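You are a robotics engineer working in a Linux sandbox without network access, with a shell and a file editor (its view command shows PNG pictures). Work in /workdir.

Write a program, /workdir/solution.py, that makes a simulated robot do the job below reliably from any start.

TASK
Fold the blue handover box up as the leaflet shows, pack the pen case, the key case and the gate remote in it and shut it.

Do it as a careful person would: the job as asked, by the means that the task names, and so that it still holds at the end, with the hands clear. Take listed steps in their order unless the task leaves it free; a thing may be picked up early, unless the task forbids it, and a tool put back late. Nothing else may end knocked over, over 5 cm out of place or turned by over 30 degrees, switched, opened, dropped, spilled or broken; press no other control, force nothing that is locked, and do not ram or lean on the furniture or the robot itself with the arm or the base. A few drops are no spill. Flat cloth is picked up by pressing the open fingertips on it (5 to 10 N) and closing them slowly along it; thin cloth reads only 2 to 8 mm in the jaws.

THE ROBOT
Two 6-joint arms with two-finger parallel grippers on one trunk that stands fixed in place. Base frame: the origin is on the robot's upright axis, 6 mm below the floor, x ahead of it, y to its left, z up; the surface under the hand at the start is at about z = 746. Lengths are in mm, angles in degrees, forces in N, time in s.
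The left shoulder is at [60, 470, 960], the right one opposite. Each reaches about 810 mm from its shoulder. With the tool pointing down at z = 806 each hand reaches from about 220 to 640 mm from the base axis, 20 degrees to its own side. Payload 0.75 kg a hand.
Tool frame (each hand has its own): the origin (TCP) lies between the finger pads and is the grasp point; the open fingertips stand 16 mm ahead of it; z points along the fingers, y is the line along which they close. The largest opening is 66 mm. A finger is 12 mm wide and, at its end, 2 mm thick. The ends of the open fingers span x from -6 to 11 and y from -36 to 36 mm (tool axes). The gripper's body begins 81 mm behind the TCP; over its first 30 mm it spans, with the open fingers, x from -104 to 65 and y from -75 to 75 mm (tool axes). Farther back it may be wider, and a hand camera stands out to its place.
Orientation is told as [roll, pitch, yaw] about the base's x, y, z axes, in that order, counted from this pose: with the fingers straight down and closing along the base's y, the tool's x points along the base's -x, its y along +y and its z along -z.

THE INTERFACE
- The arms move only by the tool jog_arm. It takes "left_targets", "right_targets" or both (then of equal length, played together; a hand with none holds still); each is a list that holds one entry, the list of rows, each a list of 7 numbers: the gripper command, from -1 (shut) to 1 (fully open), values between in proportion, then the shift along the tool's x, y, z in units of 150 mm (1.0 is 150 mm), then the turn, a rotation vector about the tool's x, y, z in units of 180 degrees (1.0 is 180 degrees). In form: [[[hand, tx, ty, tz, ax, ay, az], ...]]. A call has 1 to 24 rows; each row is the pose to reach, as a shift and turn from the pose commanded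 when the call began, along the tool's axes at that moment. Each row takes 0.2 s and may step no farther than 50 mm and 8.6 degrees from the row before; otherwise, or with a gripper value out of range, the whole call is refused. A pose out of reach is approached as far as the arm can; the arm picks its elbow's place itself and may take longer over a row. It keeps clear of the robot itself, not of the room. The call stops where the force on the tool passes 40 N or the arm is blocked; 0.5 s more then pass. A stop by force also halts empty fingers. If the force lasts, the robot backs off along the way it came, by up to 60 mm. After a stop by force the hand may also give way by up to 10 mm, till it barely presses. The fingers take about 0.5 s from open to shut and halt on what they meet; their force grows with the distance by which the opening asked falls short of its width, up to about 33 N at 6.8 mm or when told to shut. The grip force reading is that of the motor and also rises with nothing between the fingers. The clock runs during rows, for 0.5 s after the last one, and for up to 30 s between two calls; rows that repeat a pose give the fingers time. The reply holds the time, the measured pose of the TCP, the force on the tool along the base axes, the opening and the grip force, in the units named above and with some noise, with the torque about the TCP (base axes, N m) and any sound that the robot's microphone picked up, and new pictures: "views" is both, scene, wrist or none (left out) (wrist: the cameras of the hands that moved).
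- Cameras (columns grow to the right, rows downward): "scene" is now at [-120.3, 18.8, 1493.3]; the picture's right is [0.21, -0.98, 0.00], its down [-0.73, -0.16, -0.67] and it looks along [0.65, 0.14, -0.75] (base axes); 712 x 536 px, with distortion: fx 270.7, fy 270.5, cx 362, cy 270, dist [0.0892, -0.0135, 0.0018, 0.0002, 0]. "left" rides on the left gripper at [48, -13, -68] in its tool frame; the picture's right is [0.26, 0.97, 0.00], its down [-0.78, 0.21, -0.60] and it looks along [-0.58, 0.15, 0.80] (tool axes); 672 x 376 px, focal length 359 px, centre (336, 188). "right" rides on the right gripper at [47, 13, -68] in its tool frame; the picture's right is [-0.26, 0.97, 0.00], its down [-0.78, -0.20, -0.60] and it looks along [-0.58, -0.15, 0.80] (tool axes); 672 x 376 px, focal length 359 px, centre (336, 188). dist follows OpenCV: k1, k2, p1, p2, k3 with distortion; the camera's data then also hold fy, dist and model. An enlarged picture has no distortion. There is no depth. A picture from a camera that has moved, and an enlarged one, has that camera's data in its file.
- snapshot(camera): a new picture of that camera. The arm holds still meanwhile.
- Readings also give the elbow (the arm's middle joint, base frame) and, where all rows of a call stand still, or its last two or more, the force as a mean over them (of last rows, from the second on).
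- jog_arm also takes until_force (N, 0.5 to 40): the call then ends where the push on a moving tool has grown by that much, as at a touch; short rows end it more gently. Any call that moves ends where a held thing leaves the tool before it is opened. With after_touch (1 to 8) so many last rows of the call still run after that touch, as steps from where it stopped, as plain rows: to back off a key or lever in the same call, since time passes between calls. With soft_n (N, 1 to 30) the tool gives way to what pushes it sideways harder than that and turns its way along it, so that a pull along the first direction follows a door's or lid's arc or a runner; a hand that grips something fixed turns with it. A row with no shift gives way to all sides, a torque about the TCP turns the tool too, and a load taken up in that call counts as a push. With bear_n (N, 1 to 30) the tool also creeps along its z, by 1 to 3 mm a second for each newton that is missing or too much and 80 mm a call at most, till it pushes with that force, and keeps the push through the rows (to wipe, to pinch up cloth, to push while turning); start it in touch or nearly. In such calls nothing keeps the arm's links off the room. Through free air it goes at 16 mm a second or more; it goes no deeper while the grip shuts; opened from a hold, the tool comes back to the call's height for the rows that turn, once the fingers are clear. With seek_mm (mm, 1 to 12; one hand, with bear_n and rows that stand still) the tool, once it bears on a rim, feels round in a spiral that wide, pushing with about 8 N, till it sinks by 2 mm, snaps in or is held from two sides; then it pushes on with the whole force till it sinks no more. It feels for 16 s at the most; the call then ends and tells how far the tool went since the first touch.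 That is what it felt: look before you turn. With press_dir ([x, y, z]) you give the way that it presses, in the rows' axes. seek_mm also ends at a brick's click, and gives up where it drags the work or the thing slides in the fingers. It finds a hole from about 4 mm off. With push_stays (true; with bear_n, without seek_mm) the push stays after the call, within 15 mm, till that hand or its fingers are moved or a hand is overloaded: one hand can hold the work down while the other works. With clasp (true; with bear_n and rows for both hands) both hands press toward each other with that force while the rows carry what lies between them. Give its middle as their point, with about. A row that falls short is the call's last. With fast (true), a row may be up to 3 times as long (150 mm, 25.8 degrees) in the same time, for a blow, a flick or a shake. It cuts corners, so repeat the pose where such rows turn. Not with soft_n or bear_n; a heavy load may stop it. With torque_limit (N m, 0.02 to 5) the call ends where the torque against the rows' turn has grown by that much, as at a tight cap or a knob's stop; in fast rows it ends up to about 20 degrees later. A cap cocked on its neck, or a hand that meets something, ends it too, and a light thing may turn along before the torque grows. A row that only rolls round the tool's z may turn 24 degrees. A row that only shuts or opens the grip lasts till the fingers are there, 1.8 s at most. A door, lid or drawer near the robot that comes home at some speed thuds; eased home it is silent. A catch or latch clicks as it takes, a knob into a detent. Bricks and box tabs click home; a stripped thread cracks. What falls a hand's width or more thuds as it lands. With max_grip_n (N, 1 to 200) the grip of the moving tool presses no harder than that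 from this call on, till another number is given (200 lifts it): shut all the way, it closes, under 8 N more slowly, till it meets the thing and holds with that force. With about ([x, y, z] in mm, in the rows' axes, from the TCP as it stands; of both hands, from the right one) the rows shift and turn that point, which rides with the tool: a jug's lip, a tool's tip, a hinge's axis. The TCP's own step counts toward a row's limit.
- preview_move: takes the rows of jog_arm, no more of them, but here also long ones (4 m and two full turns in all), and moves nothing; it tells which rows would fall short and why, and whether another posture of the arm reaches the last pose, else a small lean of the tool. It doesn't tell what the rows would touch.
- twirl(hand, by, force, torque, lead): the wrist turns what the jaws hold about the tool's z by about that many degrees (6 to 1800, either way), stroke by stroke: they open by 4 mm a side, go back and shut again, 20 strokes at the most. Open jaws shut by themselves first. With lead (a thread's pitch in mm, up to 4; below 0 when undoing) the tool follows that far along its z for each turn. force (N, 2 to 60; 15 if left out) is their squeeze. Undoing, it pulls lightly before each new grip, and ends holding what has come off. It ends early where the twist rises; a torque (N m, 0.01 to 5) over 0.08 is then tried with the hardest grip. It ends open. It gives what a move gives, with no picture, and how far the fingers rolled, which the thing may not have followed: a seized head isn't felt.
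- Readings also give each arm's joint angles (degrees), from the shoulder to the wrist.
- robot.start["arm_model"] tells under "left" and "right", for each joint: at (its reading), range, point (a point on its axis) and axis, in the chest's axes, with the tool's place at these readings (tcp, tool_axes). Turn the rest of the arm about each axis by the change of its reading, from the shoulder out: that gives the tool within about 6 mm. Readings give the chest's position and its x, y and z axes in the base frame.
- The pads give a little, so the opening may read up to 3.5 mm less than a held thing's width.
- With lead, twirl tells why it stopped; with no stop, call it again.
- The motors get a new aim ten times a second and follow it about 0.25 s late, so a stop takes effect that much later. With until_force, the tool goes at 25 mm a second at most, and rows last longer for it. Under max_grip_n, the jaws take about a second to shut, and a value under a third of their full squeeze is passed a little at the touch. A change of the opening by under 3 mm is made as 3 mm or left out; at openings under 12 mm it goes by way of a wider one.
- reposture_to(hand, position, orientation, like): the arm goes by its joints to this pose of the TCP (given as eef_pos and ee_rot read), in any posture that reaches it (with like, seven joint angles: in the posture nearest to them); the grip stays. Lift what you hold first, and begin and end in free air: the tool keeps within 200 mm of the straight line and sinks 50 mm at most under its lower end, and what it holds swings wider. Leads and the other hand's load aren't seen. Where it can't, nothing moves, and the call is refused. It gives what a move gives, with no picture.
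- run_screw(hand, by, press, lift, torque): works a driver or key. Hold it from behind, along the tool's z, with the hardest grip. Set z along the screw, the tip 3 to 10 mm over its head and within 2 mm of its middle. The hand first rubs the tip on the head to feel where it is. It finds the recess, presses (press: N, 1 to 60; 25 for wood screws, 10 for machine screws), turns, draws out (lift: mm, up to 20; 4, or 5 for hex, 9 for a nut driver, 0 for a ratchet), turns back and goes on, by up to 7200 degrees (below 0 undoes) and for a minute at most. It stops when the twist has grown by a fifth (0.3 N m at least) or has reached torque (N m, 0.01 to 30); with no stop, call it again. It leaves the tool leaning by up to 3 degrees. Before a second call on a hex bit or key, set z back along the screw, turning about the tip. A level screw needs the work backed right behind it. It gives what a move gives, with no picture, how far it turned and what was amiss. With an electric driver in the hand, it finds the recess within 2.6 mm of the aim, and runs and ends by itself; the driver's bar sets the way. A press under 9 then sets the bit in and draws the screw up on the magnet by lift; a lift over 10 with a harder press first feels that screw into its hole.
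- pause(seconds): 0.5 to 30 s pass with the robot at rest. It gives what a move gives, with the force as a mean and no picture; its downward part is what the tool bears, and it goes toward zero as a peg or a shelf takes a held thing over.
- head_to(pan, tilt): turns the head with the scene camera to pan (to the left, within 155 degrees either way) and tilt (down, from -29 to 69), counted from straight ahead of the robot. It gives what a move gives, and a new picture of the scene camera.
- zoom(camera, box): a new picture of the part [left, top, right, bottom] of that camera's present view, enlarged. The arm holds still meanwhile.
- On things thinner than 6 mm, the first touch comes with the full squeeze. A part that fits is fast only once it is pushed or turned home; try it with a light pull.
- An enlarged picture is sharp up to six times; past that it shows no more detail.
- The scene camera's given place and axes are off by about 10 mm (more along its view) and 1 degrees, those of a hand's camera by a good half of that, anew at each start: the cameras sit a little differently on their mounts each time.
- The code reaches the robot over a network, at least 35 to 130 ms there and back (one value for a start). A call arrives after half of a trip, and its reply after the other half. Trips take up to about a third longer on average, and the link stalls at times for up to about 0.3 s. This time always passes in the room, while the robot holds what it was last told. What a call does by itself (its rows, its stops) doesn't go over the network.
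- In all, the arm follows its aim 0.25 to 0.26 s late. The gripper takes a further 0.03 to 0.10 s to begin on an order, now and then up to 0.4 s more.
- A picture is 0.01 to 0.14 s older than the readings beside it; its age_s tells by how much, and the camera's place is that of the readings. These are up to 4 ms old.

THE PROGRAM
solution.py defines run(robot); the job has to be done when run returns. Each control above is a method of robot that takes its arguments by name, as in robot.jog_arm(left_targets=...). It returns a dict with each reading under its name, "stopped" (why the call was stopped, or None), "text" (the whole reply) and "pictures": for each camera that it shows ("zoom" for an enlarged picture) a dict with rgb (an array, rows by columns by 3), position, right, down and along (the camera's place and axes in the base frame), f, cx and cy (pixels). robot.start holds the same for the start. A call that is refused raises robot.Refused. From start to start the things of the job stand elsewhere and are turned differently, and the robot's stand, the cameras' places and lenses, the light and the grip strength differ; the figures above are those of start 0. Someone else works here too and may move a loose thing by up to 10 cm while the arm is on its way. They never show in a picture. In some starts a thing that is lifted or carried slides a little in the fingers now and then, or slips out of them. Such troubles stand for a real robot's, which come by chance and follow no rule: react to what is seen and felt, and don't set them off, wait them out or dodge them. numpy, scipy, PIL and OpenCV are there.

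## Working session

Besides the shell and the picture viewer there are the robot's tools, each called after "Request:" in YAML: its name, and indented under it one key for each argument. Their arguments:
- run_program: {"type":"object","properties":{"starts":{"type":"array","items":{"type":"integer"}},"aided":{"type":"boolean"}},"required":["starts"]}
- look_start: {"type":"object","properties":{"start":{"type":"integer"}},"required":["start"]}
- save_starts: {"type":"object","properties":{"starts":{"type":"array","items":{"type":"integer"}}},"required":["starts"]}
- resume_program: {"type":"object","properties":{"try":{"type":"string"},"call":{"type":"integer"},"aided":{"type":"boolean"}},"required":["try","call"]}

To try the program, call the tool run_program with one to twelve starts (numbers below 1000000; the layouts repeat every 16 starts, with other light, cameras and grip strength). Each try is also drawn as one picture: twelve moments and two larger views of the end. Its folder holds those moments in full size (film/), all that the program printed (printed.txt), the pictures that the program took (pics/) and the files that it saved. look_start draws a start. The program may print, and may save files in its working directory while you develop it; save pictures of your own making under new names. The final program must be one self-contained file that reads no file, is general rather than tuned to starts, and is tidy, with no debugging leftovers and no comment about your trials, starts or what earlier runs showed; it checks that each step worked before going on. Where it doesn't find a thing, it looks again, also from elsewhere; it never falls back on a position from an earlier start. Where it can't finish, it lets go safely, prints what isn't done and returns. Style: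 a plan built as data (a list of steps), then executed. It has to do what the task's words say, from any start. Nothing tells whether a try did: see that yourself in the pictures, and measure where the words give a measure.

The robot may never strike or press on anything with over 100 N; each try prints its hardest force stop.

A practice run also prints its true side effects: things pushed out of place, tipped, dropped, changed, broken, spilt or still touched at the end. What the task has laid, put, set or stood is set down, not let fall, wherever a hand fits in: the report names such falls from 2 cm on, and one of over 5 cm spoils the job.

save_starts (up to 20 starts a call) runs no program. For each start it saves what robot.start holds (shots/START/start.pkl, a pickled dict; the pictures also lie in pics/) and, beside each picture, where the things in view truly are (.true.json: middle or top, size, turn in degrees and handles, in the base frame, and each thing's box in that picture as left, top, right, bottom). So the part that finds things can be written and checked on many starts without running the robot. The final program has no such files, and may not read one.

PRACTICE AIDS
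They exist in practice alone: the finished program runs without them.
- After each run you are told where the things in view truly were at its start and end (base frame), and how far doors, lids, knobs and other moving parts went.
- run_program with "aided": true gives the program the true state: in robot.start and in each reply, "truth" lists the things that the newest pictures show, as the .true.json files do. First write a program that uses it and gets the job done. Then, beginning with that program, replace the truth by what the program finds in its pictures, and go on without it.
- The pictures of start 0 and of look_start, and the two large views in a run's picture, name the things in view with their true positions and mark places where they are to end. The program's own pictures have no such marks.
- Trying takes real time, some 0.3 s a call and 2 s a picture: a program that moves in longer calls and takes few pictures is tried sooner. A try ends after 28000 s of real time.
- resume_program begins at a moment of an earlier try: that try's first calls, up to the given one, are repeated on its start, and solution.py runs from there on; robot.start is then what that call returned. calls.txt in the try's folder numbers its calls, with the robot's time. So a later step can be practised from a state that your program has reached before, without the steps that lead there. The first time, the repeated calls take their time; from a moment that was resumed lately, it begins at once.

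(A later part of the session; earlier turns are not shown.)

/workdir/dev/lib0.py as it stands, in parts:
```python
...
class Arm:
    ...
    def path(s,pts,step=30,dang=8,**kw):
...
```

Request:
run_program:
  starts: [0,5,6]
  aided: true

```text
start 0: the program ran to its end; ended at 112 s after 87 calls; force stops 0; side effects: none; picture: runs/007_start0/film.png
truly, at the start (base frame, mm): blue handover box middle [463.0, 194.0, 748.0], turned -6.0 degrees; pen case middle [538.0, -149.0, 761.0], turned -81.0 degrees; blue handover box inside top [464.0, 196.0, 749.0], turned -6.0 degrees; key case middle [408.0, -139.0, 761.0], turned -78.0 degrees; gate remote middle [477.0, -176.0, 760.0], turned -90.0 degrees; blue handover box left front ear middle [333.0, 103.0, 748.0], turned to -0.0 degrees (shut 90.0, open 0.0); blue handover box left side middle [344.0, 207.0, 748.0], turned to 0.0 degrees (shut 90.0, open 0.0); handover goods tray middle [475.0, -156.0, 751.0], turned -83.0 degrees; blue handover box front wall middle [452.0, 90.0, 748.0], turned to -0.0 degrees (shut 90.0, open 0.0); blue handover box wall top middle [449.0, 61.0, 748.0], turned to -0.0 degrees (shut 90.0, open 0.0); blue handover box left back ear middle [356.0, 311.0, 748.0], turned to 0.0 degrees (shut 90.0, open 0.0); blue handover box inner wall middle [446.0, 33.0, 748.0], turned to -0.0 degrees (shut 90.0, open 0.0); blue handover box back wall middle [475.0, 298.0, 748.0], turned to -0.0 degrees (shut 90.0, open 0.0); blue handover box right front ear middle [571.0, 77.0, 748.0], turned to -0.0 degrees (shut 90.0, open 0.0); blue handover box right side middle [582.0, 181.0, 748.0], turned to 0.0 degrees (shut 90.0, open 0.0); blue handover box left lid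 wing middle [377.0, 412.0, 748.0], turned to 0.0 degrees (shut 90.0, open 0.0)
truly, at the end (base frame, mm): blue handover box middle [463.0, 194.0, 748.0], turned -6.0 degrees; pen case middle [538.0, -149.0, 761.0], turned -81.0 degrees; blue handover box inside top [464.0, 196.0, 749.0], turned -6.0 degrees; key case middle [408.0, -139.0, 761.0], turned -78.0 degrees; gate remote middle [477.0, -176.0, 760.0], turned -90.0 degrees; blue handover box left side middle [344.0, 207.0, 748.0], turned to 0.0 degrees (shut 90.0, open 0.0); blue handover box left back ear middle [356.0, 311.0, 748.0], turned to 0.0 degrees (shut 90.0, open 0.0); blue handover box back wall middle [475.0, 298.0, 748.0], turned to -0.0 degrees (shut 90.0, open 0.0); blue handover box left lid wing middle [377.0, 412.0, 748.0], turned to 0.0 degrees (shut 90.0, open 0.0); blue handover box left front ear middle [333.0, 103.0, 748.0], turned to -0.0 degrees (shut 90.0, open 0.0); blue handover box lid middle [486.0, 397.0, 748.0], turned to 0.0 degrees (shut 90.0, open 0.0); blue handover box front wall middle [452.0, 90.0, 748.0], turned to -0.0 degrees (shut 90.0, open 0.0); blue handover box right back ear middle [594.0, 285.0, 748.0], turned to 0.0 degrees (shut 90.0, open 0.0); blue handover box right side middle [582.0, 181.0, 748.0], turned to 0.0 degrees (shut 90.0, open 0.0); blue handover box wall top middle [449.0, 61.0, 748.0], turned to -0.0 degrees (shut 90.0, open 0.0); blue handover box inner wall middle [446.0, 33.0, 748.0], turned to -0.0 degrees (shut 90.0, open 0.0)
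truly, parts that move: blue handover box left front ear turns from 90 (shut) to 0 (open) degrees: -0 at the start, -0 to -0 on the way, -0 at the end; blue handover box left side turns from 90 (shut) to 0 (open) degrees: 0 at the start, 0 to 0 on the way, 0 at the end; blue handover box front wall turns from 90 (shut) to 0 (open) degrees: -0 at the start, -0 to -0 on the way, -0 at the end; blue handover box wall top turns from 90 (shut) to 0 (open) degrees: -0 at the start, -0 to -0 on the way, -0 at the end; blue handover box left back ear turns from 90 (shut) to 0 (open) degrees: 0 at the start, 0 to 0 on the way, 0 at the end; blue handover box inner wall turns from 90 (shut) to 0 (open) degrees: -0 at the start, -0 to -0 on the way, -0 at the end; blue handover box back wall turns from 90 (shut) to 0 (open) degrees: -0 at the start, -0 to -0 on the way, -0 at the end; blue handover box right front ear turns from 90 (shut) to 0 (open) degrees: -0 at the start, -0 to -0 on the way, -0 at the end

start 5: the program ran to its end; ended at 113 s after 87 calls; force stops 0; side effects: none; picture: runs/007_start5/film.png
truly, at the start (base frame, mm): blue handover box middle [397.0, 264.0, 740.0], turned 8.0 degrees; pen case middle [407.0, -95.0, 754.0], turned -84.0 degrees; blue handover box inside top [397.0, 266.0, 742.0], turned 8.0 degrees; key case middle [278.0, -79.0, 754.0], turned -81.0 degrees; gate remote middle [345.0, -119.0, 753.0], turned -93.0 degrees; handover goods tray middle [343.0, -99.0, 744.0], turned -86.0 degrees; blue handover box back wall middle [382.0, 368.0, 740.0], turned to -0.0 degrees (shut 90.0, open 0.0); blue handover box right back ear middle [501.0, 384.0, 740.0], turned to 0.0 degrees (shut 90.0, open 0.0);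 blue handover box right side middle [515.0, 281.0, 740.0], turned to 0.0 degrees (shut 90.0, open 0.0); blue handover box left front ear middle [293.0, 144.0, 740.0], turned to -0.0 degrees (shut 90.0, open 0.0); blue handover box lid middle [368.0, 467.0, 740.0], turned to 0.0 degrees (shut 90.0, open 0.0); blue handover box left back ear middle [264.0, 351.0, 740.0], turned to 0.0 degrees (shut 90.0, open 0.0); blue handover box inner wall middle [419.0, 104.0, 740.0], turned to -0.0 degrees (shut 90.0, open 0.0); blue handover box left side middle [278.0, 248.0, 740.0], turned to 0.0 degrees (shut 90.0, open 0.0); blue handover box right lid wing middle [476.0, 485.0, 740.0], turned to 0.0 degrees (shut 90.0, open 0.0); blue handover box front wall middle [411.0, 161.0, 740.0], turned to -0.0 degrees (shut 90.0, open 0.0)
truly, at the end (base frame, mm): blue handover box middle [397.0, 264.0, 740.0], turned 8.0 degrees; pen case middle [407.0, -95.0, 754.0], turned -84.0 degrees; blue handover box inside top [397.0, 266.0, 742.0], turned 8.0 degrees; key case middle [278.0, -79.0, 754.0], turned -81.0 degrees; gate remote middle [345.0, -119.0, 753.0], turned -93.0 degrees; blue handover box back wall middle [382.0, 368.0, 740.0], turned to -0.0 degrees (shut 90.0, open 0.0); blue handover box left back ear middle [264.0, 351.0, 740.0], turned to 0.0 degrees (shut 90.0, open 0.0); blue handover box left side middle [278.0, 248.0, 740.0], turned to 0.0 degrees (shut 90.0, open 0.0); blue handover box lid middle [368.0, 467.0, 740.0], turned to 0.0 degrees (shut 90.0, open 0.0); blue handover box left lid wing middle [260.0, 455.0, 740.0], turned to 0.0 degrees (shut 90.0, open 0.0); blue handover box right back ear middle [501.0, 384.0, 740.0], turned to 0.0 degrees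 (shut 90.0, open 0.0); blue handover box front wall middle [411.0, 161.0, 740.0], turned to -0.0 degrees (shut 90.0, open 0.0); blue handover box right side middle [515.0, 281.0, 740.0], turned to 0.0 degrees (shut 90.0, open 0.0); blue handover box left front ear middle [293.0, 144.0, 740.0], turned to -0.0 degrees (shut 90.0, open 0.0); blue handover box wall top middle [415.0, 132.0, 740.0], turned to -0.0 degrees (shut 90.0, open 0.0); blue handover box right lid wing middle [476.0, 485.0, 740.0], turned to 0.0 degrees (shut 90.0, open 0.0)
truly, parts that move: blue handover box back wall turns from 90 (shut) to 0 (open) degrees: -0 at the start, -0 to -0 on the way, -0 at the end; blue handover box right back ear turns from 90 (shut) to 0 (open) degrees: 0 at the start, 0 to 0 on the way, 0 at the end; blue handover box right side turns from 90 (shut) to 0 (open) degrees: 0 at the start, 0 to 0 on the way, 0 at the end; blue handover box left front ear turns from 90 (shut) to 0 (open) degrees: -0 at the start, -0 to -0 on the way, -0 at the end; blue handover box lid turns from 90 (shut) to 0 (open) degrees: 0 at the start, 0 to 0 on the way, 0 at the end; blue handover box left back ear turns from 90 (shut) to 0 (open) degrees: 0 at the start, 0 to 0 on the way, 0 at the end; blue handover box inner wall turns from 90 (shut) to 0 (open) degrees: -0 at the start, -0 to -0 on the way, -0 at the end; blue handover box left side turns from 90 (shut) to 0 (open) degrees: 0 at the start, 0 to 0 on the way, 0 at the end

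start 6: the program ran to its end; ended at 113 s after 87 calls; force stops 0; side effects: none; picture: runs/007_start6/film.png
truly, at the start (base frame, mm): blue handover box middle [450.0, 227.0, 740.0], turned 18.0 degrees; pen case middle [474.0, -79.0, 753.0], turned -84.0 degrees; blue handover box inside top [449.0, 229.0, 741.0], turned 18.0 degrees; key case middle [345.0, -62.0, 753.0], turned -81.0 degrees; gate remote middle [412.0, -103.0, 752.0], turned -93.0 degrees; handover goods tray middle [410.0, -83.0, 743.0], turned -86.0 degrees; blue handover box left side middle [336.0, 191.0, 740.0], turned to 0.0 degrees (shut 90.0, open 0.0); blue handover box left back ear middle [304.0, 290.0, 740.0], turned to 0.0 degrees (shut 90.0, open 0.0); blue handover box left front ear middle [367.0, 91.0, 740.0], turned to -0.0 degrees (shut 90.0, open 0.0); blue handover box back wall middle [418.0, 327.0, 740.0], turned to -0.0 degrees (shut 90.0, open 0.0); blue handover box front wall middle [481.0, 127.0, 740.0], turned to -0.0 degrees (shut 90.0, open 0.0); blue handover box inner wall middle [499.0, 73.0, 740.0], turned to -0.0 degrees (shut 90.0, open 0.0); blue handover box wall top middle [490.0, 100.0, 740.0], turned to -0.0 degrees (shut 90.0, open 0.0); blue handover box left lid wing middle [283.0, 392.0, 740.0], turned to 0.0 degrees (shut 90.0, open 0.0); blue handover box lid middle [388.0, 422.0, 740.0], turned to 0.0 degrees (shut 90.0, open 0.0); blue handover box right side middle [564.0, 263.0, 740.0], turned to 0.0 degrees (shut 90.0, open 0.0)
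truly, at the end (base frame, mm): blue handover box middle [450.0, 227.0, 740.0], turned 18.0 degrees; pen case middle [474.0, -79.0, 753.0], turned -84.0 degrees; blue handover box inside top [449.0, 229.0, 741.0], turned 18.0 degrees; key case middle [345.0, -62.0, 753.0], turned -81.0 degrees; gate remote middle [412.0, -103.0, 752.0], turned -93.0 degrees; blue handover box back wall middle [418.0, 327.0, 740.0], turned to -0.0 degrees (shut 90.0, open 0.0); blue handover box left back ear middle [304.0, 290.0, 740.0], turned to 0.0 degrees (shut 90.0, open 0.0); blue handover box left side middle [336.0, 191.0, 740.0], turned to 0.0 degrees (shut 90.0, open 0.0); blue handover box lid middle [388.0, 422.0, 740.0], turned to 0.0 degrees (shut 90.0, open 0.0); blue handover box left lid wing middle [283.0, 392.0, 740.0], turned to 0.0 degrees (shut 90.0, open 0.0); blue handover box right back ear middle [532.0, 363.0, 740.0], turned to 0.0 degrees (shut 90.0, open 0.0); blue handover box right side middle [564.0, 263.0, 740.0], turned to 0.0 degrees (shut 90.0, open 0.0); blue handover box front wall middle [481.0, 127.0, 740.0], turned to -0.0 degrees (shut 90.0, open 0.0); blue handover box right lid wing middle [491.0, 458.0, 740.0], turned to 0.0 degrees (shut 90.0, open 0.0); blue handover box left front ear middle [367.0, 91.0, 740.0], turned to -0.0 degrees (shut 90.0, open 0.0); blue handover box wall top middle [490.0, 100.0, 740.0], turned to -0.0 degrees (shut 90.0, open 0.0)
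truly, parts that move: blue handover box left side turns from 90 (shut) to 0 (open) degrees: 0 at the start, 0 to 0 on the way, 0 at the end; blue handover box left back ear turns from 90 (shut) to 0 (open) degrees: 0 at the start, 0 to 0 on the way, 0 at the end; blue handover box left front ear turns from 90 (shut) to 0 (open) degrees: -0 at the start, -0 to -0 on the way, -0 at the end; blue handover box back wall turns from 90 (shut) to 0 (open) degrees: -0 at the start, -0 to -0 on the way, -0 at the end; blue handover box front wall turns from 90 (shut) to 0 (open) degrees: -0 at the start, -0 to -0 on the way, -0 at the end; blue handover box inner wall turns from 90 (shut) to 0 (open) degrees: -0 at the start, -0 to -0 on the way, -0 at the end; blue handover box wall top turns from 90 (shut) to 0 (open) degrees: -0 at the start, -0 to -0 on the way, -0 at the end; blue handover box left lid wing turns from 90 (shut) to 0 (open) degrees: 0 at the start, 0 to 0 on the way, 0 at the end
```

```bash
cd /workdir; mkdir -p src
cat > src/a_geom.py <<'E'
import cv2
import numpy as np
from scipy.optimize import least_squares
from scipy.spatial.transform import Rotation

# ---------------------------------------------------------------- poses

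X, Y, Z = np.eye(3)
TOOL_DOWN = np.diag([-1.0, 1.0, -1.0])


def vec(*values):
    return np.array(values, float)


def norm(v):
    return float(np.linalg.norm(v))


def unit(v):
    v = np.asarray(v, float)
    return v / (np.linalg.norm(v, axis=-1, keepdims=True) + 1e-12)


def sin(degrees):
    return np.sin(np.radians(degrees))


def cos(degrees):
    return np.cos(np.radians(degrees))


def wrap(degrees, period=360.0):
    return (degrees + period / 2) % period - period / 2


def heading(v):
    return float(np.degrees(np.arctan2(v[1], v[0])))


def spin(rotvec):
    """Rotation matrix of a rotation vector in degrees."""
    return cv2.Rodrigues(np.radians(np.asarray(rotvec, float)))[0]


def rotvec_of(R):
    return Rotation.from_matrix(R[:3, :3]).as_rotvec(degrees=True)


def pose(R=np.eye(3), p=(0, 0, 0)):
    T = np.eye(4)
    T[:3, :3], T[:3, 3] = R, p
    return T


def shift(p):
    return pose(p=p)


def inverse(T):
    return pose(T[:3, :3].T, -T[:3, :3].T @ T[:3, 3])


def apply(T, points):
    return np.asarray(points, float) @ T[:3, :3].T + T[:3, 3]


def about(point, axis, degrees):
    """Turn about the line through point along axis."""
    R = spin(np.asarray(axis, float) * degrees)
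    return pose(R, point - R @ point)


def small_pose(v):
    """Pose from a shift in mm and a rotation vector in degrees."""
    return pose(spin(v[3:]), v[:3])


def pose_vector(T):
    return np.concatenate([T[:3, 3], rotvec_of(T)])


def blend(A, B, share):
    return A @ small_pose(pose_vector(inverse(A) @ B) * share)


def tool_axes(along, closing):
    """Tool orientation with the fingers along one direction and the jaws closing along another."""
    z = unit(along)
    y = unit(closing - z * np.dot(closing, z))
    return np.stack([np.cross(y, z), y, z], axis=1)


def read_pose(reply, side):
    R = Rotation.from_euler("xyz", reply[side + "_ee_rot"], degrees=True).as_matrix()
    return pose(R @ TOOL_DOWN, reply[side + "_eef_pos"])
E
cat > dev/flatfit.py <<'E'
exec(open('/workdir/src/a_geom.py').read())
import pickle
HALF=[(0,-185.3),(33,-185.3),(35.5,-188.4),(68,-188.4),(70,-185.3),(89,-185.3),(92,-130.5),(95.5,-130.5),None,(97.4,-134),(133.4,-134),(143.3,-114),(143.3,-75.5),(145.3,-75.5),(145.3,75.5),(143.3,75.5),(143.3,114),(133.4,134),(97.4,134),None,(90.5,135.6),(98,138),(106,144),(114,152.5),(123,165),(132.6,182),(132.6,253.5),(90.5,270.5),(90.5,278.5),(84.8,278.5),(72.7,321),(0,321)]
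SLOT=[(33.6,-74.5),(33.6,-70.2),(70,-70.2),(70,-74.5),(33.6,-74.5)]
V=np.array([p for p in HALF if p]+SLOT[:4],float)
idx=[];k=0;prev=None
for p in HALF:
    if p is None: prev=None;continue
    if prev is not None: idx.append((prev,k))
    prev=k;k+=1
idx+=[(k,k+1),(k+1,k+2),(k+2,k+3),(k+3,k)]
S=[]
for a,b in idx:
    n=max(1,int(norm(V[a]-V[b])/3))
    for t in (np.arange(n)+.5)/n:
        for m in (1,-1): S.append((a,b,t,m))
S=np.array(S);A=S[:,0].astype(int);B=S[:,1].astype(int)
def pts(V):
    p=V[A]+(V[B]-V[A])*S[:,2:3];d=unit(V[B]-V[A]);n=np.stack([d[:,1],-d[:,0]],1)
    for q in (p,d,n): q[:,0]*=S[:,3]
    z=np.zeros((len(p),1));return np.hstack([p,z]),np.hstack([d,z]),np.hstack([n,z])
def campose(c): 
    R=np.stack([c['right'],c['down'],c['along']],1);u,_,v=np.linalg.svd(R);return pose(u@v,c['position'])
def proj(c,T,P):
    q=apply(T,P);z=np.maximum(q[:,2],1);return np.stack([c['cx']+c['f']*q[:,0]/z,c['cy']+c['f']*q[:,1]/z],1)-PIX
PIX=0.5
def fit(c,T,V=V,ranges=(50,40,30,20,12,8,5,4)):
    im=c['rgb'].astype('f');bl=im[...,2]-im[...,0];top=np.percentile(bl[bl>15],60);bl=np.clip(bl/top,-1,1.2);br=im.max(2)
    P,D,N=pts(V)
    for rg in ranges:
        u=proj(c,T,P);d=unit(proj(c,T,P+D)-u);n=np.stack([d[:,1],-d[:,0]],1);n*=np.sign(((proj(c,T,P+N)-u)*n).sum(1))[:,None]
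        o=np.arange(-rg-6,rg+6.1,.5);q=(u[:,None]+n[:,None]*o[None,:,None]).astype('f')
        pr=cv2.remap(bl,q[...,0],q[...,1],cv2.INTER_LINEAR,borderValue=np.nan);b=cv2.remap(br,q[...,0],q[...,1],cv2.INTER_LINEAR)
        lv=.4
        cr=(pr[:,12:-13]>=lv)&(pr[:,13:-12]<lv)&(pr[:,6:-19]>.6)&(np.minimum(pr[:,19:-6],pr[:,25:])<-.12)&(np.maximum(b[:,19:-6],b[:,25:])>75)
        oo=o[12:-13]+.5*(pr[:,12:-13]-lv)/(pr[:,12:-13]-pr[:,13:-12]+1e-9)
        oo=np.where(cr,oo,1e3);e=oo[np.arange(len(u)),np.abs(oo).argmin(1)];ok=np.abs(e)<rg
        if ok.sum()<30:return None
        tg=(u+n*e[:,None])[ok];nn=n[ok]
        f=lambda x:((proj(c,small_pose(x)@T,P[ok])-tg)*nn).sum(1)
        s=least_squares(lambda x:np.r_[f(x),x*[.05,.05,.05,.2,.2,.2]],np.zeros(6),loss='cauchy',f_scale=rg/6);T=small_pose(s.x)@T
    return dict(T=T,ok=ok,tg=tg,n=nn,res=f(s.x),H=s.jac.T@s.jac,c=c)
def run(d,V=V):
    data=pickle.load(open(d+'/data.pkl','rb'));th={t['name']:t for t in data[1][1]['truth']};b=th['blue handover box'];W=pose(spin(Z*b['yaw']),b['centre'][:2]+[b['foot_top_z'][1]])
    out=[]
    for e in data:
        if e[0] in('left','zoom'):
            c=e[1]['pictures'][e[0]];F=fit(c,inverse(campose(c))@W,V)
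            if F: F.update(e=e,W=W);out.append(F)
    return data,out
if __name__=='__main__':
    np.set_printoptions(suppress=True,linewidth=200,precision=2)
    for it in range(3):
        Fs=sum((run(f'/workdir/runs/007_start{s}',V)[1] for s in (0,5,6)),[])
        print([(F['ok'].sum().item(),round(float(np.median(np.abs(F['res']))),2)) for F in Fs][:27])
        Fs=[F for F in Fs if F['ok'].sum()>150 and np.median(np.abs(F['res']))<.6]
        H=np.eye(V.size)*.5;g=np.zeros(V.size);P=pts(V)[0]
        dP=[pts(V+.01*np.eye(V.size)[k].reshape(V.shape))[0] for k in range(V.size)]
        for F in Fs:
            f=lambda T,P:((proj(F['c'],T,P[F['ok']])-F['tg'])*F['n']).sum(1)
            r=f(F['T'],P);w=1/np.sqrt(1+(r/.7)**2)
            Jc=np.stack([(f(small_pose(np.eye(6)[k]*.01)@F['T'],P)-r)*100 for k in range(6)],1)*w[:,None]
            Jv=np.stack([(f(F['T'],p)-r)*100 for p in dP],1)*w[:,None]
            Jv-=Jc@np.linalg.lstsq(Jc,Jv,rcond=None)[0];H+=Jv.T@Jv;g+=Jv.T@(r*w)
        V=V-np.linalg.solve(H+np.eye(V.size)*3,g).reshape(V.shape)
    print(V.round(1).tolist());np.save('/workdir/dev/V.npy',V)
E
time python3 dev/flatfit.py 2>&1 | grep -v Warn
```

```text
Traceback (most recent call last):
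  File "/workdir/dev/flatfit.py", line 54, in <module>
    Fs=sum((run(f'/workdir/runs/007_start{s}',V)[1] for s in (0,5,6)),[])
  File "/workdir/dev/flatfit.py", line 54, in <genexpr>
    Fs=sum((run(f'/workdir/runs/007_start{s}',V)[1] for s in (0,5,6)),[])
            ~~~^^^^^^^^^^^^^^^^^^^^^^^^^^^^^^^^^
  File "/workdir/dev/flatfit.py", line 48, in run
    c=e[1]['pictures'][e[0]];F=fit(c,inverse(campose(c))@W,V)
                               ~~~^^^^^^^^^^^^^^^^^^^^^^^^^^^
  File "/workdir/dev/flatfit.py", line 28, in fit
    im=c['rgb'].astype('f');bl=im[...,2]-im[...,0];top=np.percentile(bl[bl>15],60);bl=np.clip(bl/top,-1,1.2);br=im.max(2)
                                                       ~~~~~~~~~~~~~^^^^^^^^^^^^^^
IndexError: index -1 is out of bounds for axis 0 with size 0
real	0m4.632s
user	0m4.574s
sys	0m0.314s
```

```bash
cd /workdir; sed -i 's/top=np.percentile(bl\[bl>15\],60)/top=np.percentile(np.r_[bl[bl>15],60],60)/' dev/flatfit.py; export OMP_NUM_THREADS=1; time python3 dev/flatfit.py 2>&1 | grep -v Warn | tail -8
```

```text
[(567, 0.21), (155, 0.14), (225, 0.19), (166, 0.2), (212, 0.15), (127, 0.11), (194, 0.18), (217, 0.15), (182, 0.09), (139, 0.18), (132, 0.14), (126, 0.15), (209, 0.21), (106, 0.07), (223, 0.16), (69, 0.12), (214, 0.17), (174, 0.16), (158, 0.18), (180, 0.1), (193, 0.1), (141, 0.17), (300, 0.3), (139, 0.22), (61, 0.16), (147, 0.25), (567, 0.21)]
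[(567, 0.11), (157, 0.1), (224, 0.12), (165, 0.08), (212, 0.1), (125, 0.1), (196, 0.12), (218, 0.08), (182, 0.06), (141, 0.1), (134, 0.08), (127, 0.12), (209, 0.15), (106, 0.08), (223, 0.09), (71, 0.09), (214, 0.08), (176, 0.09), (159, 0.1), (180, 0.08), (194, 0.06), (143, 0.09), (300, 0.13), (138, 0.12), (63, 0.15), (146, 0.14), (568, 0.13)]
[(567, 0.1), (157, 0.08), (224, 0.11), (166, 0.08), (212, 0.1), (125, 0.09), (196, 0.11), (218, 0.07), (182, 0.06), (141, 0.1), (134, 0.08), (127, 0.12), (209, 0.1), (106, 0.06), (222, 0.08), (71, 0.09), (214, 0.08), (176, 0.08), (159, 0.09), (179, 0.07), (194, 0.07), (143, 0.13), (302, 0.13), (138, 0.14), (62, 0.16), (146, 0.16), (568, 0.12)]
[[0.0, -185.6], [33.9, -185.5], [36.4, -188.5], [67.2, -188.5], [69.2, -185.6], [87.9, -185.4], [90.8, -130.2], [95.5, -130.3], [97.4, -135.1], [132.8, -135.2], [142.7, -115.1], [142.4, -75.4], [144.5, -75.4], [144.4, 75.6], [142.5, 75.6], [142.6, 114.1], [132.7, 133.6], [97.4, 133.8], [90.1, 137.0], [97.9, 138.7], [106.0, 144.1], [114.2, 152.8], [122.6, 165.3], [131.9, 183.4], [132.4, 254.6], [90.4, 271.2], [89.6, 278.2], [84.6, 278.1], [72.9, 320.9], [0.0, 320.8], [33.2, -75.2], [33.2, -70.0], [70.4, -69.9], [70.4, -75.3]]
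real	0m13.231s
user	0m12.941s
sys	0m0.636s
```

```bash
cd /workdir; cat > dev/kinfit.py <<'E'
import sys;sys.path.insert(0,'/workdir/dev')
from flatfit import *
np.set_printoptions(suppress=True,linewidth=220,precision=2)
V=np.load('/workdir/dev/V.npy');J6=[0,1,3,4,5,6]
def mk(m):
    at=np.array(m['at'])[J6];P=np.array(m['point'])[J6]+[0,0,960];Ax=unit(np.array(m['axis'])[J6]);u,_,v=np.linalg.svd(np.array(m['tool_axes']).T);T0=pose(u@v,np.array(m['tcp'])+[0,0,960])
    def fk(q,full=False):
        T=np.eye(4);ps=[];ax=[]
        for i in range(6): T=T@about(P[i],Ax[i],q[i]-at[i]);ps.append(apply(T,P[i]));ax.append(T[:3,:3]@Ax[i])
        return (T@T0,np.array(ps),np.array(ax)) if full else T@T0
    return fk
def grav(fk,q):
    T,p,a=fk(q,True)
    ms=[(1,.79,p[1]+.69*(p[2]-p[1])),(2,.32,p[2]+.52*(p[3]-p[2])),(3,.41,p[3]+.5*(p[4]-p[3])),(4,.115,p[4]+.45*(p[5]-p[4])),(5,.62,apply(T,[-10,0,-100]))]
    return np.array([sum(np.cross(c-p[j],[0,0,-9.81*m])@a[j] for k,m,c in ms if k>=j) for j in range(6)])/1000
if __name__=='__main__':
  for s in (0,5,6):
    data,Fs=run(f'/workdir/runs/007_start{s}',V);fk=mk(data[0][1]['arm_model']['left']);W=Fs[0]['W']
    Fs=[F for F in Fs if F['e'][0]=='left' and F['ok'].sum()>100 and np.median(np.abs(F['res']))<.3]
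    for F in Fs:
        r=F['e'][1];F['read']=read_pose(r,'left');q=np.array(r['left_joint angles'])[J6]
        F['q']=q;F['g']=grav(fk,q);F['mount']=inverse(F['read'])@campose(F['c'])
        F['qc']=least_squares(lambda x:pose_vector(inverse(pose(F['e'][3],F['e'][2]))@fk(x)),q).x
        T,p,a=fk(q,True);F['tau']=np.array([(np.cross(T[:3,3]-p[j],r['left_mean force'])/1000+r['left_torque'])@a[j] for j in range(6)])
        if s==0 and F in Fs[:0] or s==0 and len([1 for G in Fs if 'q' in G])<13: print('cmd-q',F['qc']-q,'tau',F['tau'],'g',F['g'][1:],'fk-read',pose_vector(inverse(F['read'])@fk(q))[:3])
    M=Fs[0]['mount']
    def res(x,mode):
        o=[];Wt=W@small_pose(np.r_[x[:3],x[28:30]*(mode>2),x[3]])
        for F in Fs:
            q=F['q']+x[4:10]+(mode>0)*x[16:22]*F['g']+(mode>1)*x[22:28]*np.tanh(F['g']/.03)
            o.append(pose_vector(inverse(fk(q))@Wt@inverse(F['T'])@inverse(M@small_pose(x[10:16])))*[1,1,1,4,4,4])
        return np.r_[np.ravel(o),x*.1]
    for mode in range(4):
        x=least_squares(res,np.zeros(30),args=(mode,),loss='soft_l1').x;r=res(x,mode)[:-30].reshape(-1,6)
        print(s,mode,'rms',np.sqrt((r**2).mean(0)),'med',np.median(abs(r),0))
        if mode in(1,2):print('    box',x[:4],'off',x[4:10],'mount',x[10:16],'comp',x[16:22],'bl',x[22:28])
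E
export OMP_NUM_THREADS=1; time python3 dev/kinfit.py 2>&1 | grep -v Warn | tail -42
```

```text
cmd-q [-0.11 -0.59 -0.56  0.67 -0.3  -0.86] tau [ 0.05  0.2   0.9  -0.03  0.36  0.02] g [ 4.53  2.39 -0.08  0.11 -0.01] fk-read [-0.3   0.06 -0.04]
cmd-q [ 0.25 -1.53 -0.62  0.25  0.05 -0.35] tau [-0.24  0.14 -1.77 -0.07 -1.26  0.01] g [ 6.61  3.3  -0.03  0.02  0.  ] fk-read [-0.03  0.32  0.1 ]
cmd-q [ 0.24 -0.78 -0.99 -0.03  0.24  0.21] tau [-0.03  0.78  0.92 -0.05  0.09 -0.01] g [4.26 3.54 0.06 0.2  0.02] fk-read [ 0.11 -0.01 -0.01]
cmd-q [-0.06 -2.08  0.14  0.22 -0.47  0.05] tau [-0.1  -0.22 -2.16 -0.07 -1.66 -0.03] g [ 7.56  3.3   0.03 -0.18 -0.01] fk-read [-0.14 -0.14  0.7 ]
cmd-q [-0.1  -0.25 -0.8   0.48  0.25 -0.46] tau [ 0.62  0.05  1.4  -0.25  0.8  -0.03] g [ 6.41  3.21 -0.25  0.04  0.01] fk-read [-0.5  -0.07  0.35]
cmd-q [ 0.34 -0.77 -0.22 -0.47 -0.49  0.66] tau [-0.15  0.12 -1.12  0.01 -0.45  0.03] g [2.36 3.48 0.04 0.43 0.03] fk-read [-0.12 -0.1   0.22]
cmd-q [ 0.13 -1.19 -0.28 -0.13 -0.28  0.24] tau [-0.25  0.66 -0.08  0.05 -0.23  0.07] g [ 3.37  3.25 -0.16  0.22  0.02] fk-read [-0.12 -0.23 -0.02]
cmd-q [ 0.23 -0.09 -1.2  -0.05  0.25  0.18] tau [ 0.22  0.5   1.74 -0.07  0.95  0.02] g [ 6.34  3.54 -0.2   0.13 -0.01] fk-read [ 0.18 -0.05 -0.07]
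cmd-q [ 0.27 -1.87 -0.04  0.05 -0.25 -0.17] tau [-0.33 -0.03 -1.84  0.01 -1.18  0.02] g [ 6.49  3.16 -0.17 -0.11  0.  ] fk-read [-0.02 -0.08  0.47]
cmd-q [ 0.22 -0.36 -0.84 -0.   -0.05  0.23] tau [-0.43 -0.37  0.82  0.06  0.63  0.02] g [ 5.34  2.95  0.08  0.2  -0.01] fk-read [ 0.11 -0.37  0.16]
cmd-q [ 0.05 -0.24 -0.06 -0.3   0.27  0.25] tau [ 0.   -0.92 -0.93 -0.1  -0.32  0.04] g [ 5.91  2.83  0.15  0.07 -0.01] fk-read [0.19 0.19 0.08]
cmd-q [ 0.19 -1.62 -0.12  0.19 -0.14  0.2 ] tau [-0.29  0.2  -1.66 -0.01 -1.05 -0.03] g [ 6.15  2.92 -0.16  0.03 -0.02] fk-read [ 0.25  0.01 -0.13]
0 0 rms [0.58 0.58 1.01 0.48 0.7  0.36] med [0.44 0.3  0.38 0.35 0.3  0.2 ]
0 1 rms [0.58 0.59 1.02 0.43 0.7  0.34] med [0.41 0.35 0.35 0.35 0.32 0.19]
    box [ 1.71 -0.77 -0.56 -0.36] off [ 0.68  0.18 -0.07 -1.32 -0.32 -0.72] mount [ 1.74 -5.53  0.06  0.03 -0.41 -0.37] comp [ 0.   -0.   -0.05  0.13  0.26  0.53] bl [0. 0. 0. 0. 0. 0.]
0 2 rms [0.57 0.59 1.02 0.44 0.7  0.32] med [0.38 0.33 0.36 0.38 0.23 0.15]
    box [ 1.8  -0.82 -0.65 -0.37] off [ 0.68  0.11 -0.06 -1.32 -0.32 -0.8 ] mount [ 1.7  -5.54  0.09  0.03 -0.38 -0.41] comp [-0.   -0.   -0.04 -0.19  0.11  1.68] bl [ 0.    0.11 -0.06  0.06  0.03 -0.06]
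0 3 rms [0.5  0.62 0.98 0.38 0.72 0.31] med [0.4  0.36 0.3  0.25 0.22 0.15]
5 0 rms [0.72 0.82 0.8  0.96 0.56 0.68] med [0.47 0.38 0.45 0.39 0.4  0.3 ]
5 1 rms [0.69 0.85 0.79 0.9  0.5  0.66] med [0.47 0.43 0.43 0.38 0.36 0.32]
    box [ 2.25 -1.54  1.17 -0.5 ] off [ 1.    0.18 -0.39 -1.86 -0.55  0.81] mount [-4.6   4.64 -0.21  0.18 -1.68  2.35] comp [-0.    0.02 -0.06 -0.08 -0.19 -0.41] bl [0. 0. 0. 0. 0. 0.]
5 2 rms [0.7  0.84 0.78 0.91 0.5  0.66] med [0.48 0.41 0.43 0.35 0.4  0.31]
    box [ 2.29 -1.57  1.1  -0.51] off [ 1.    0.24 -0.2  -1.86 -0.56  0.77] mount [-4.62  4.62 -0.19  0.18 -1.66  2.32] comp [ 0.    0.02 -0.06 -0.25 -0.5   0.27] bl [-0.   -0.05 -0.2   0.03  0.06 -0.03]
5 3 rms [0.7  0.85 0.8  0.86 0.5  0.64] med [0.48 0.49 0.44 0.37 0.35 0.32]
6 0 rms [ 7.31  0.79 12.65  5.58  2.22  4.31] med [0.62 0.45 0.44 0.55 0.75 0.34]
6 1 rms [ 7.35  0.87 12.59  5.56  2.2   4.36] med [0.55 0.54 0.53 0.57 0.57 0.38]
    box [-8.13 11.69  0.76 -0.12] off [ 0.62 -0.57  0.92 -4.24  2.83 -1.65] mount [ 2.74 -2.87 10.2  -0.54 -1.31  1.94] comp [-0.    0.06 -0.08  0.38 -0.08 -0.79] bl [0. 0. 0. 0. 0. 0.]
6 2 rms [ 7.34  0.88 12.58  5.55  2.22  4.33] med [0.56 0.58 0.54 0.54 0.53 0.34]
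    box [-8.15 11.73  0.78 -0.12] off [ 0.62 -0.29  0.46 -4.23  2.83 -1.69] mount [ 2.71 -2.87 10.2  -0.54 -1.28  1.92] comp [ 0.    0.06 -0.08  0.82 -0.18 -2.8 ] bl [ 0.   -0.29  0.46 -0.08  0.02  0.09]
6 3 rms [ 7.32  0.8  12.63  5.52  2.23  4.36] med [0.55 0.52 0.4  0.49 0.44 0.35]
real	0m25.283s
user	0m25.179s
sys	0m0.203s
```

```bash
cd /workdir
cat > dev/fingerfit.py <<'E'
import sys;sys.path.insert(0,'/workdir/dev')
from flatfit import *
np.set_printoptions(suppress=True,linewidth=220,precision=2)
groups=[]
for s in (0,5,6):
    data=pickle.load(open(f'/workdir/runs/007_start{s}/data.pkl','rb'))
    groups.append([(e[1],'left') for e in data if e[0]=='grip'][:3]+[(e[1],'left') for e in data if e[0]=='left'][:2])
for s in range(16):
    r=pickle.load(open(f'/workdir/shots/{s}/start.pkl','rb'))
    groups+=[[(r,'left')],[(r,'right')]]
# params: tip x0,x1,yin,yout ; root(z=-16) x0,x1,yin,yout ; z slope
g0=np.array([-3,8,0,2, -12,17,2.5,14, 0.])
def corners(g):
    return np.array([[[g[o],g[o+2],z-g[8]],[g[o+1],g[o+2],z+g[8]],[g[o+1],g[o+3],z+g[8]],[g[o],g[o+3],z-g[8]]] for o,z in((0,16),(4,-16))]).reshape(8,3)
def fing(g,w,m): return (corners(g)+[0,w/2,0])*[1,m,1]
def meas(r,side,g,x,rg):
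    c=r['pictures'][side];M=inverse(read_pose(r,side))@campose(c);T=inverse(small_pose(x)@M);w=r[side+'_opening'];br=np.sqrt(c['rgb'].astype('f').max(2));out=[]
    for m in(1,-1):
        u=proj(c,T,fing(g,w,m));h=cv2.convexHull(u.astype('f'),returnPoints=False)[:,0]
        for a,b in zip(h,np.roll(h,-1)):
            if a>3 and b>3:continue
            L=norm(u[b]-u[a]);k=max(1,int(L/3));t=(np.arange(k)+.5)/k;F=fing(g,w,m);p=proj(c,T,F[a]+t[:,None]*(F[b]-F[a]));d=unit(u[b]-u[a]);n=vec(d[1],-d[0]);n*=np.sign(n@(u[a]-u.mean(0)))
            o=np.arange(-rg-2,rg+2.1,.5);q=(p[:,None]+o[None,:,None]*n).astype('f');pr=cv2.remap(br,q[...,0],q[...,1],cv2.INTER_LINEAR);pr2=pr**2
            gr=np.minimum(pr[:,8:],10)-np.minimum(pr[:,:-8],10);i=gr.argmax(1)
            for j in range(k):
                if gr[j,i[j]]>2.5 and pr[j,i[j]]<7.5:
                    lo=max(0,i[j]-2);dd=np.maximum(np.diff(pr2[j,lo:i[j]+11]),0)**2;e=(dd*(o[lo:lo+len(dd)]+.25)).sum()/dd.sum();out.append((m,a,b,t[j],*(p[j]+e*n),*n))
    return c,M,w,np.array(out)
def res(ms,g,x):
    o=[]
    for c,M,w,E in ms:
        F=fing(g,w,1);P=F[E[:,1].astype(int)]*(1-E[:,3:4])+F[E[:,2].astype(int)]*E[:,3:4];P[:,1]*=E[:,0]
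        o.append(((proj(c,inverse(small_pose(x)@M),P)-E[:,4:6])*E[:,6:8]).sum(1))
    return np.concatenate(o)
g=g0.copy();xs=np.zeros((len(groups),6));pw=np.array([.2,.2,.2,1.5,1.5,1.5])*3
for it,rg in enumerate((50,30,15,8,5,4,4)):
    MS=[[meas(r,s,g,xs[i],rg) for r,s in G] for i,G in enumerate(groups)]
    for rep in range(4):
        H=np.eye(9)*.1;b=np.zeros(9)
        for i,ms in enumerate(MS):
            xs[i]=least_squares(lambda x:np.r_[res(ms,g,x),x*pw*(3 if it<3 else .3)],xs[i],loss='soft_l1',f_scale=rg/6).x
            r=res(ms,g,xs[i]);w=1/np.sqrt(1+(r/rg*6)**2)
            Jx=np.vstack([np.stack([(res(ms,g,xs[i]+d*.01)-r)*100*w for d in np.eye(6)],1),np.diag(pw)]);Jg=np.vstack([np.stack([(res(ms,g+d*.01,xs[i])-r)*100*w for d in np.eye(9)],1),np.zeros((6,9))])
            Jg-=Jx@np.linalg.lstsq(Jx,Jg,rcond=None)[0]
            if it<3 or np.median(abs(r))<.6:H+=Jg.T@Jg;b+=Jg.T@np.r_[r*w,xs[i]*pw]
        if it>0:g=g-np.linalg.solve(H,b)
    print(g,np.array([np.median(abs(res(ms,g,xs[i]))) for i,ms in enumerate(MS)])[:12])
print(xs[:5],'\n',np.median(xs,0),xs.std(0));print(MS[3][0][1],MS[4][0][1])
ims=[]
for k in (0,1,2):
    c,M,w,E=MS[2][k];im=c['rgb'][...,::-1].copy()
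    for m in(1,-1):
        for u in proj(c,inverse(small_pose(xs[2])@M),fing(g,w,m)):cv2.circle(im,tuple(u.round().astype(int).tolist()),2,(0,255,255),-1)
    ims.append(im)
cv2.imwrite('/workdir/pics/m.png',cv2.resize(np.hstack(ims),None,fx=.75,fy=.75))
E
export OMP_NUM_THREADS=1; time python3 dev/fingerfit.py 2>&1 | tail -30
```

```text
[ -3.    8.    0.    2.  -12.   17.    2.5  14.    0. ] [0.77 1.5  0.94 0.59 1.19 1.21 0.94 1.02 2.66 0.59 2.19 1.15]
[ -0.44   9.46   0.08   2.   -12.31  15.96   3.36  15.56   0.49] [0.24 0.43 0.61 0.14 0.18 0.16 0.26 0.17 0.88 0.13 0.32 0.16]
[ -0.23   9.71   0.03   1.74 -11.73  16.06   3.15  15.72   0.02] [0.23 0.39 0.55 0.13 0.13 0.12 0.23 0.14 0.19 0.1  0.17 0.12]
[ -0.23   9.73   0.03   1.71 -11.63  16.09   3.09  15.66  -0.  ] [0.21 0.38 0.48 0.07 0.09 0.08 0.11 0.1  0.08 0.07 0.11 0.09]
[ -0.24   9.73   0.03   1.72 -11.59  16.11   3.08  15.61  -0.  ] [0.21 0.37 0.43 0.07 0.09 0.08 0.09 0.11 0.08 0.07 0.1  0.08]
[ -0.24   9.73   0.03   1.72 -11.57  16.11   3.07  15.61   0.  ] [0.21 0.36 0.42 0.07 0.09 0.08 0.09 0.11 0.07 0.07 0.1  0.07]
[ -0.25   9.73   0.03   1.72 -11.58  16.12   3.07  15.6   -0.  ] [0.21 0.37 0.43 0.07 0.08 0.08 0.09 0.11 0.07 0.07 0.11 0.06]
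[[ 6.    0.17  1.77  0.66  0.27  0.32]
 [-4.26 -5.68 -2.37 -0.06  0.44 -0.05]
 [-3.03  2.23 10.18 -0.33 -0.2   0.07]
 [ 5.97  0.1   2.07  0.39  0.32  0.07]
 [-3.88 -4.73  2.61  0.02 -0.37  0.01]] 
 [-0.97 -0.22 -0.07  0.1   0.05  0.  ] [5.48 3.29 6.36 0.28 0.38 0.3 ]
[[  0.26  -0.77  -0.58  47.55]
 [  0.97   0.2    0.15 -12.63]
 [  0.    -0.6    0.8  -68.15]
 [  0.     0.     0.     1.  ]] [[ -0.26  -0.77  -0.58  48.06]
 [  0.97  -0.2   -0.15  12.82]
 [  0.    -0.6    0.8  -69.05]
 [  0.     0.     0.     1.  ]]
real	0m9.182s
user	0m8.:00s
sys	0m0.143s
```

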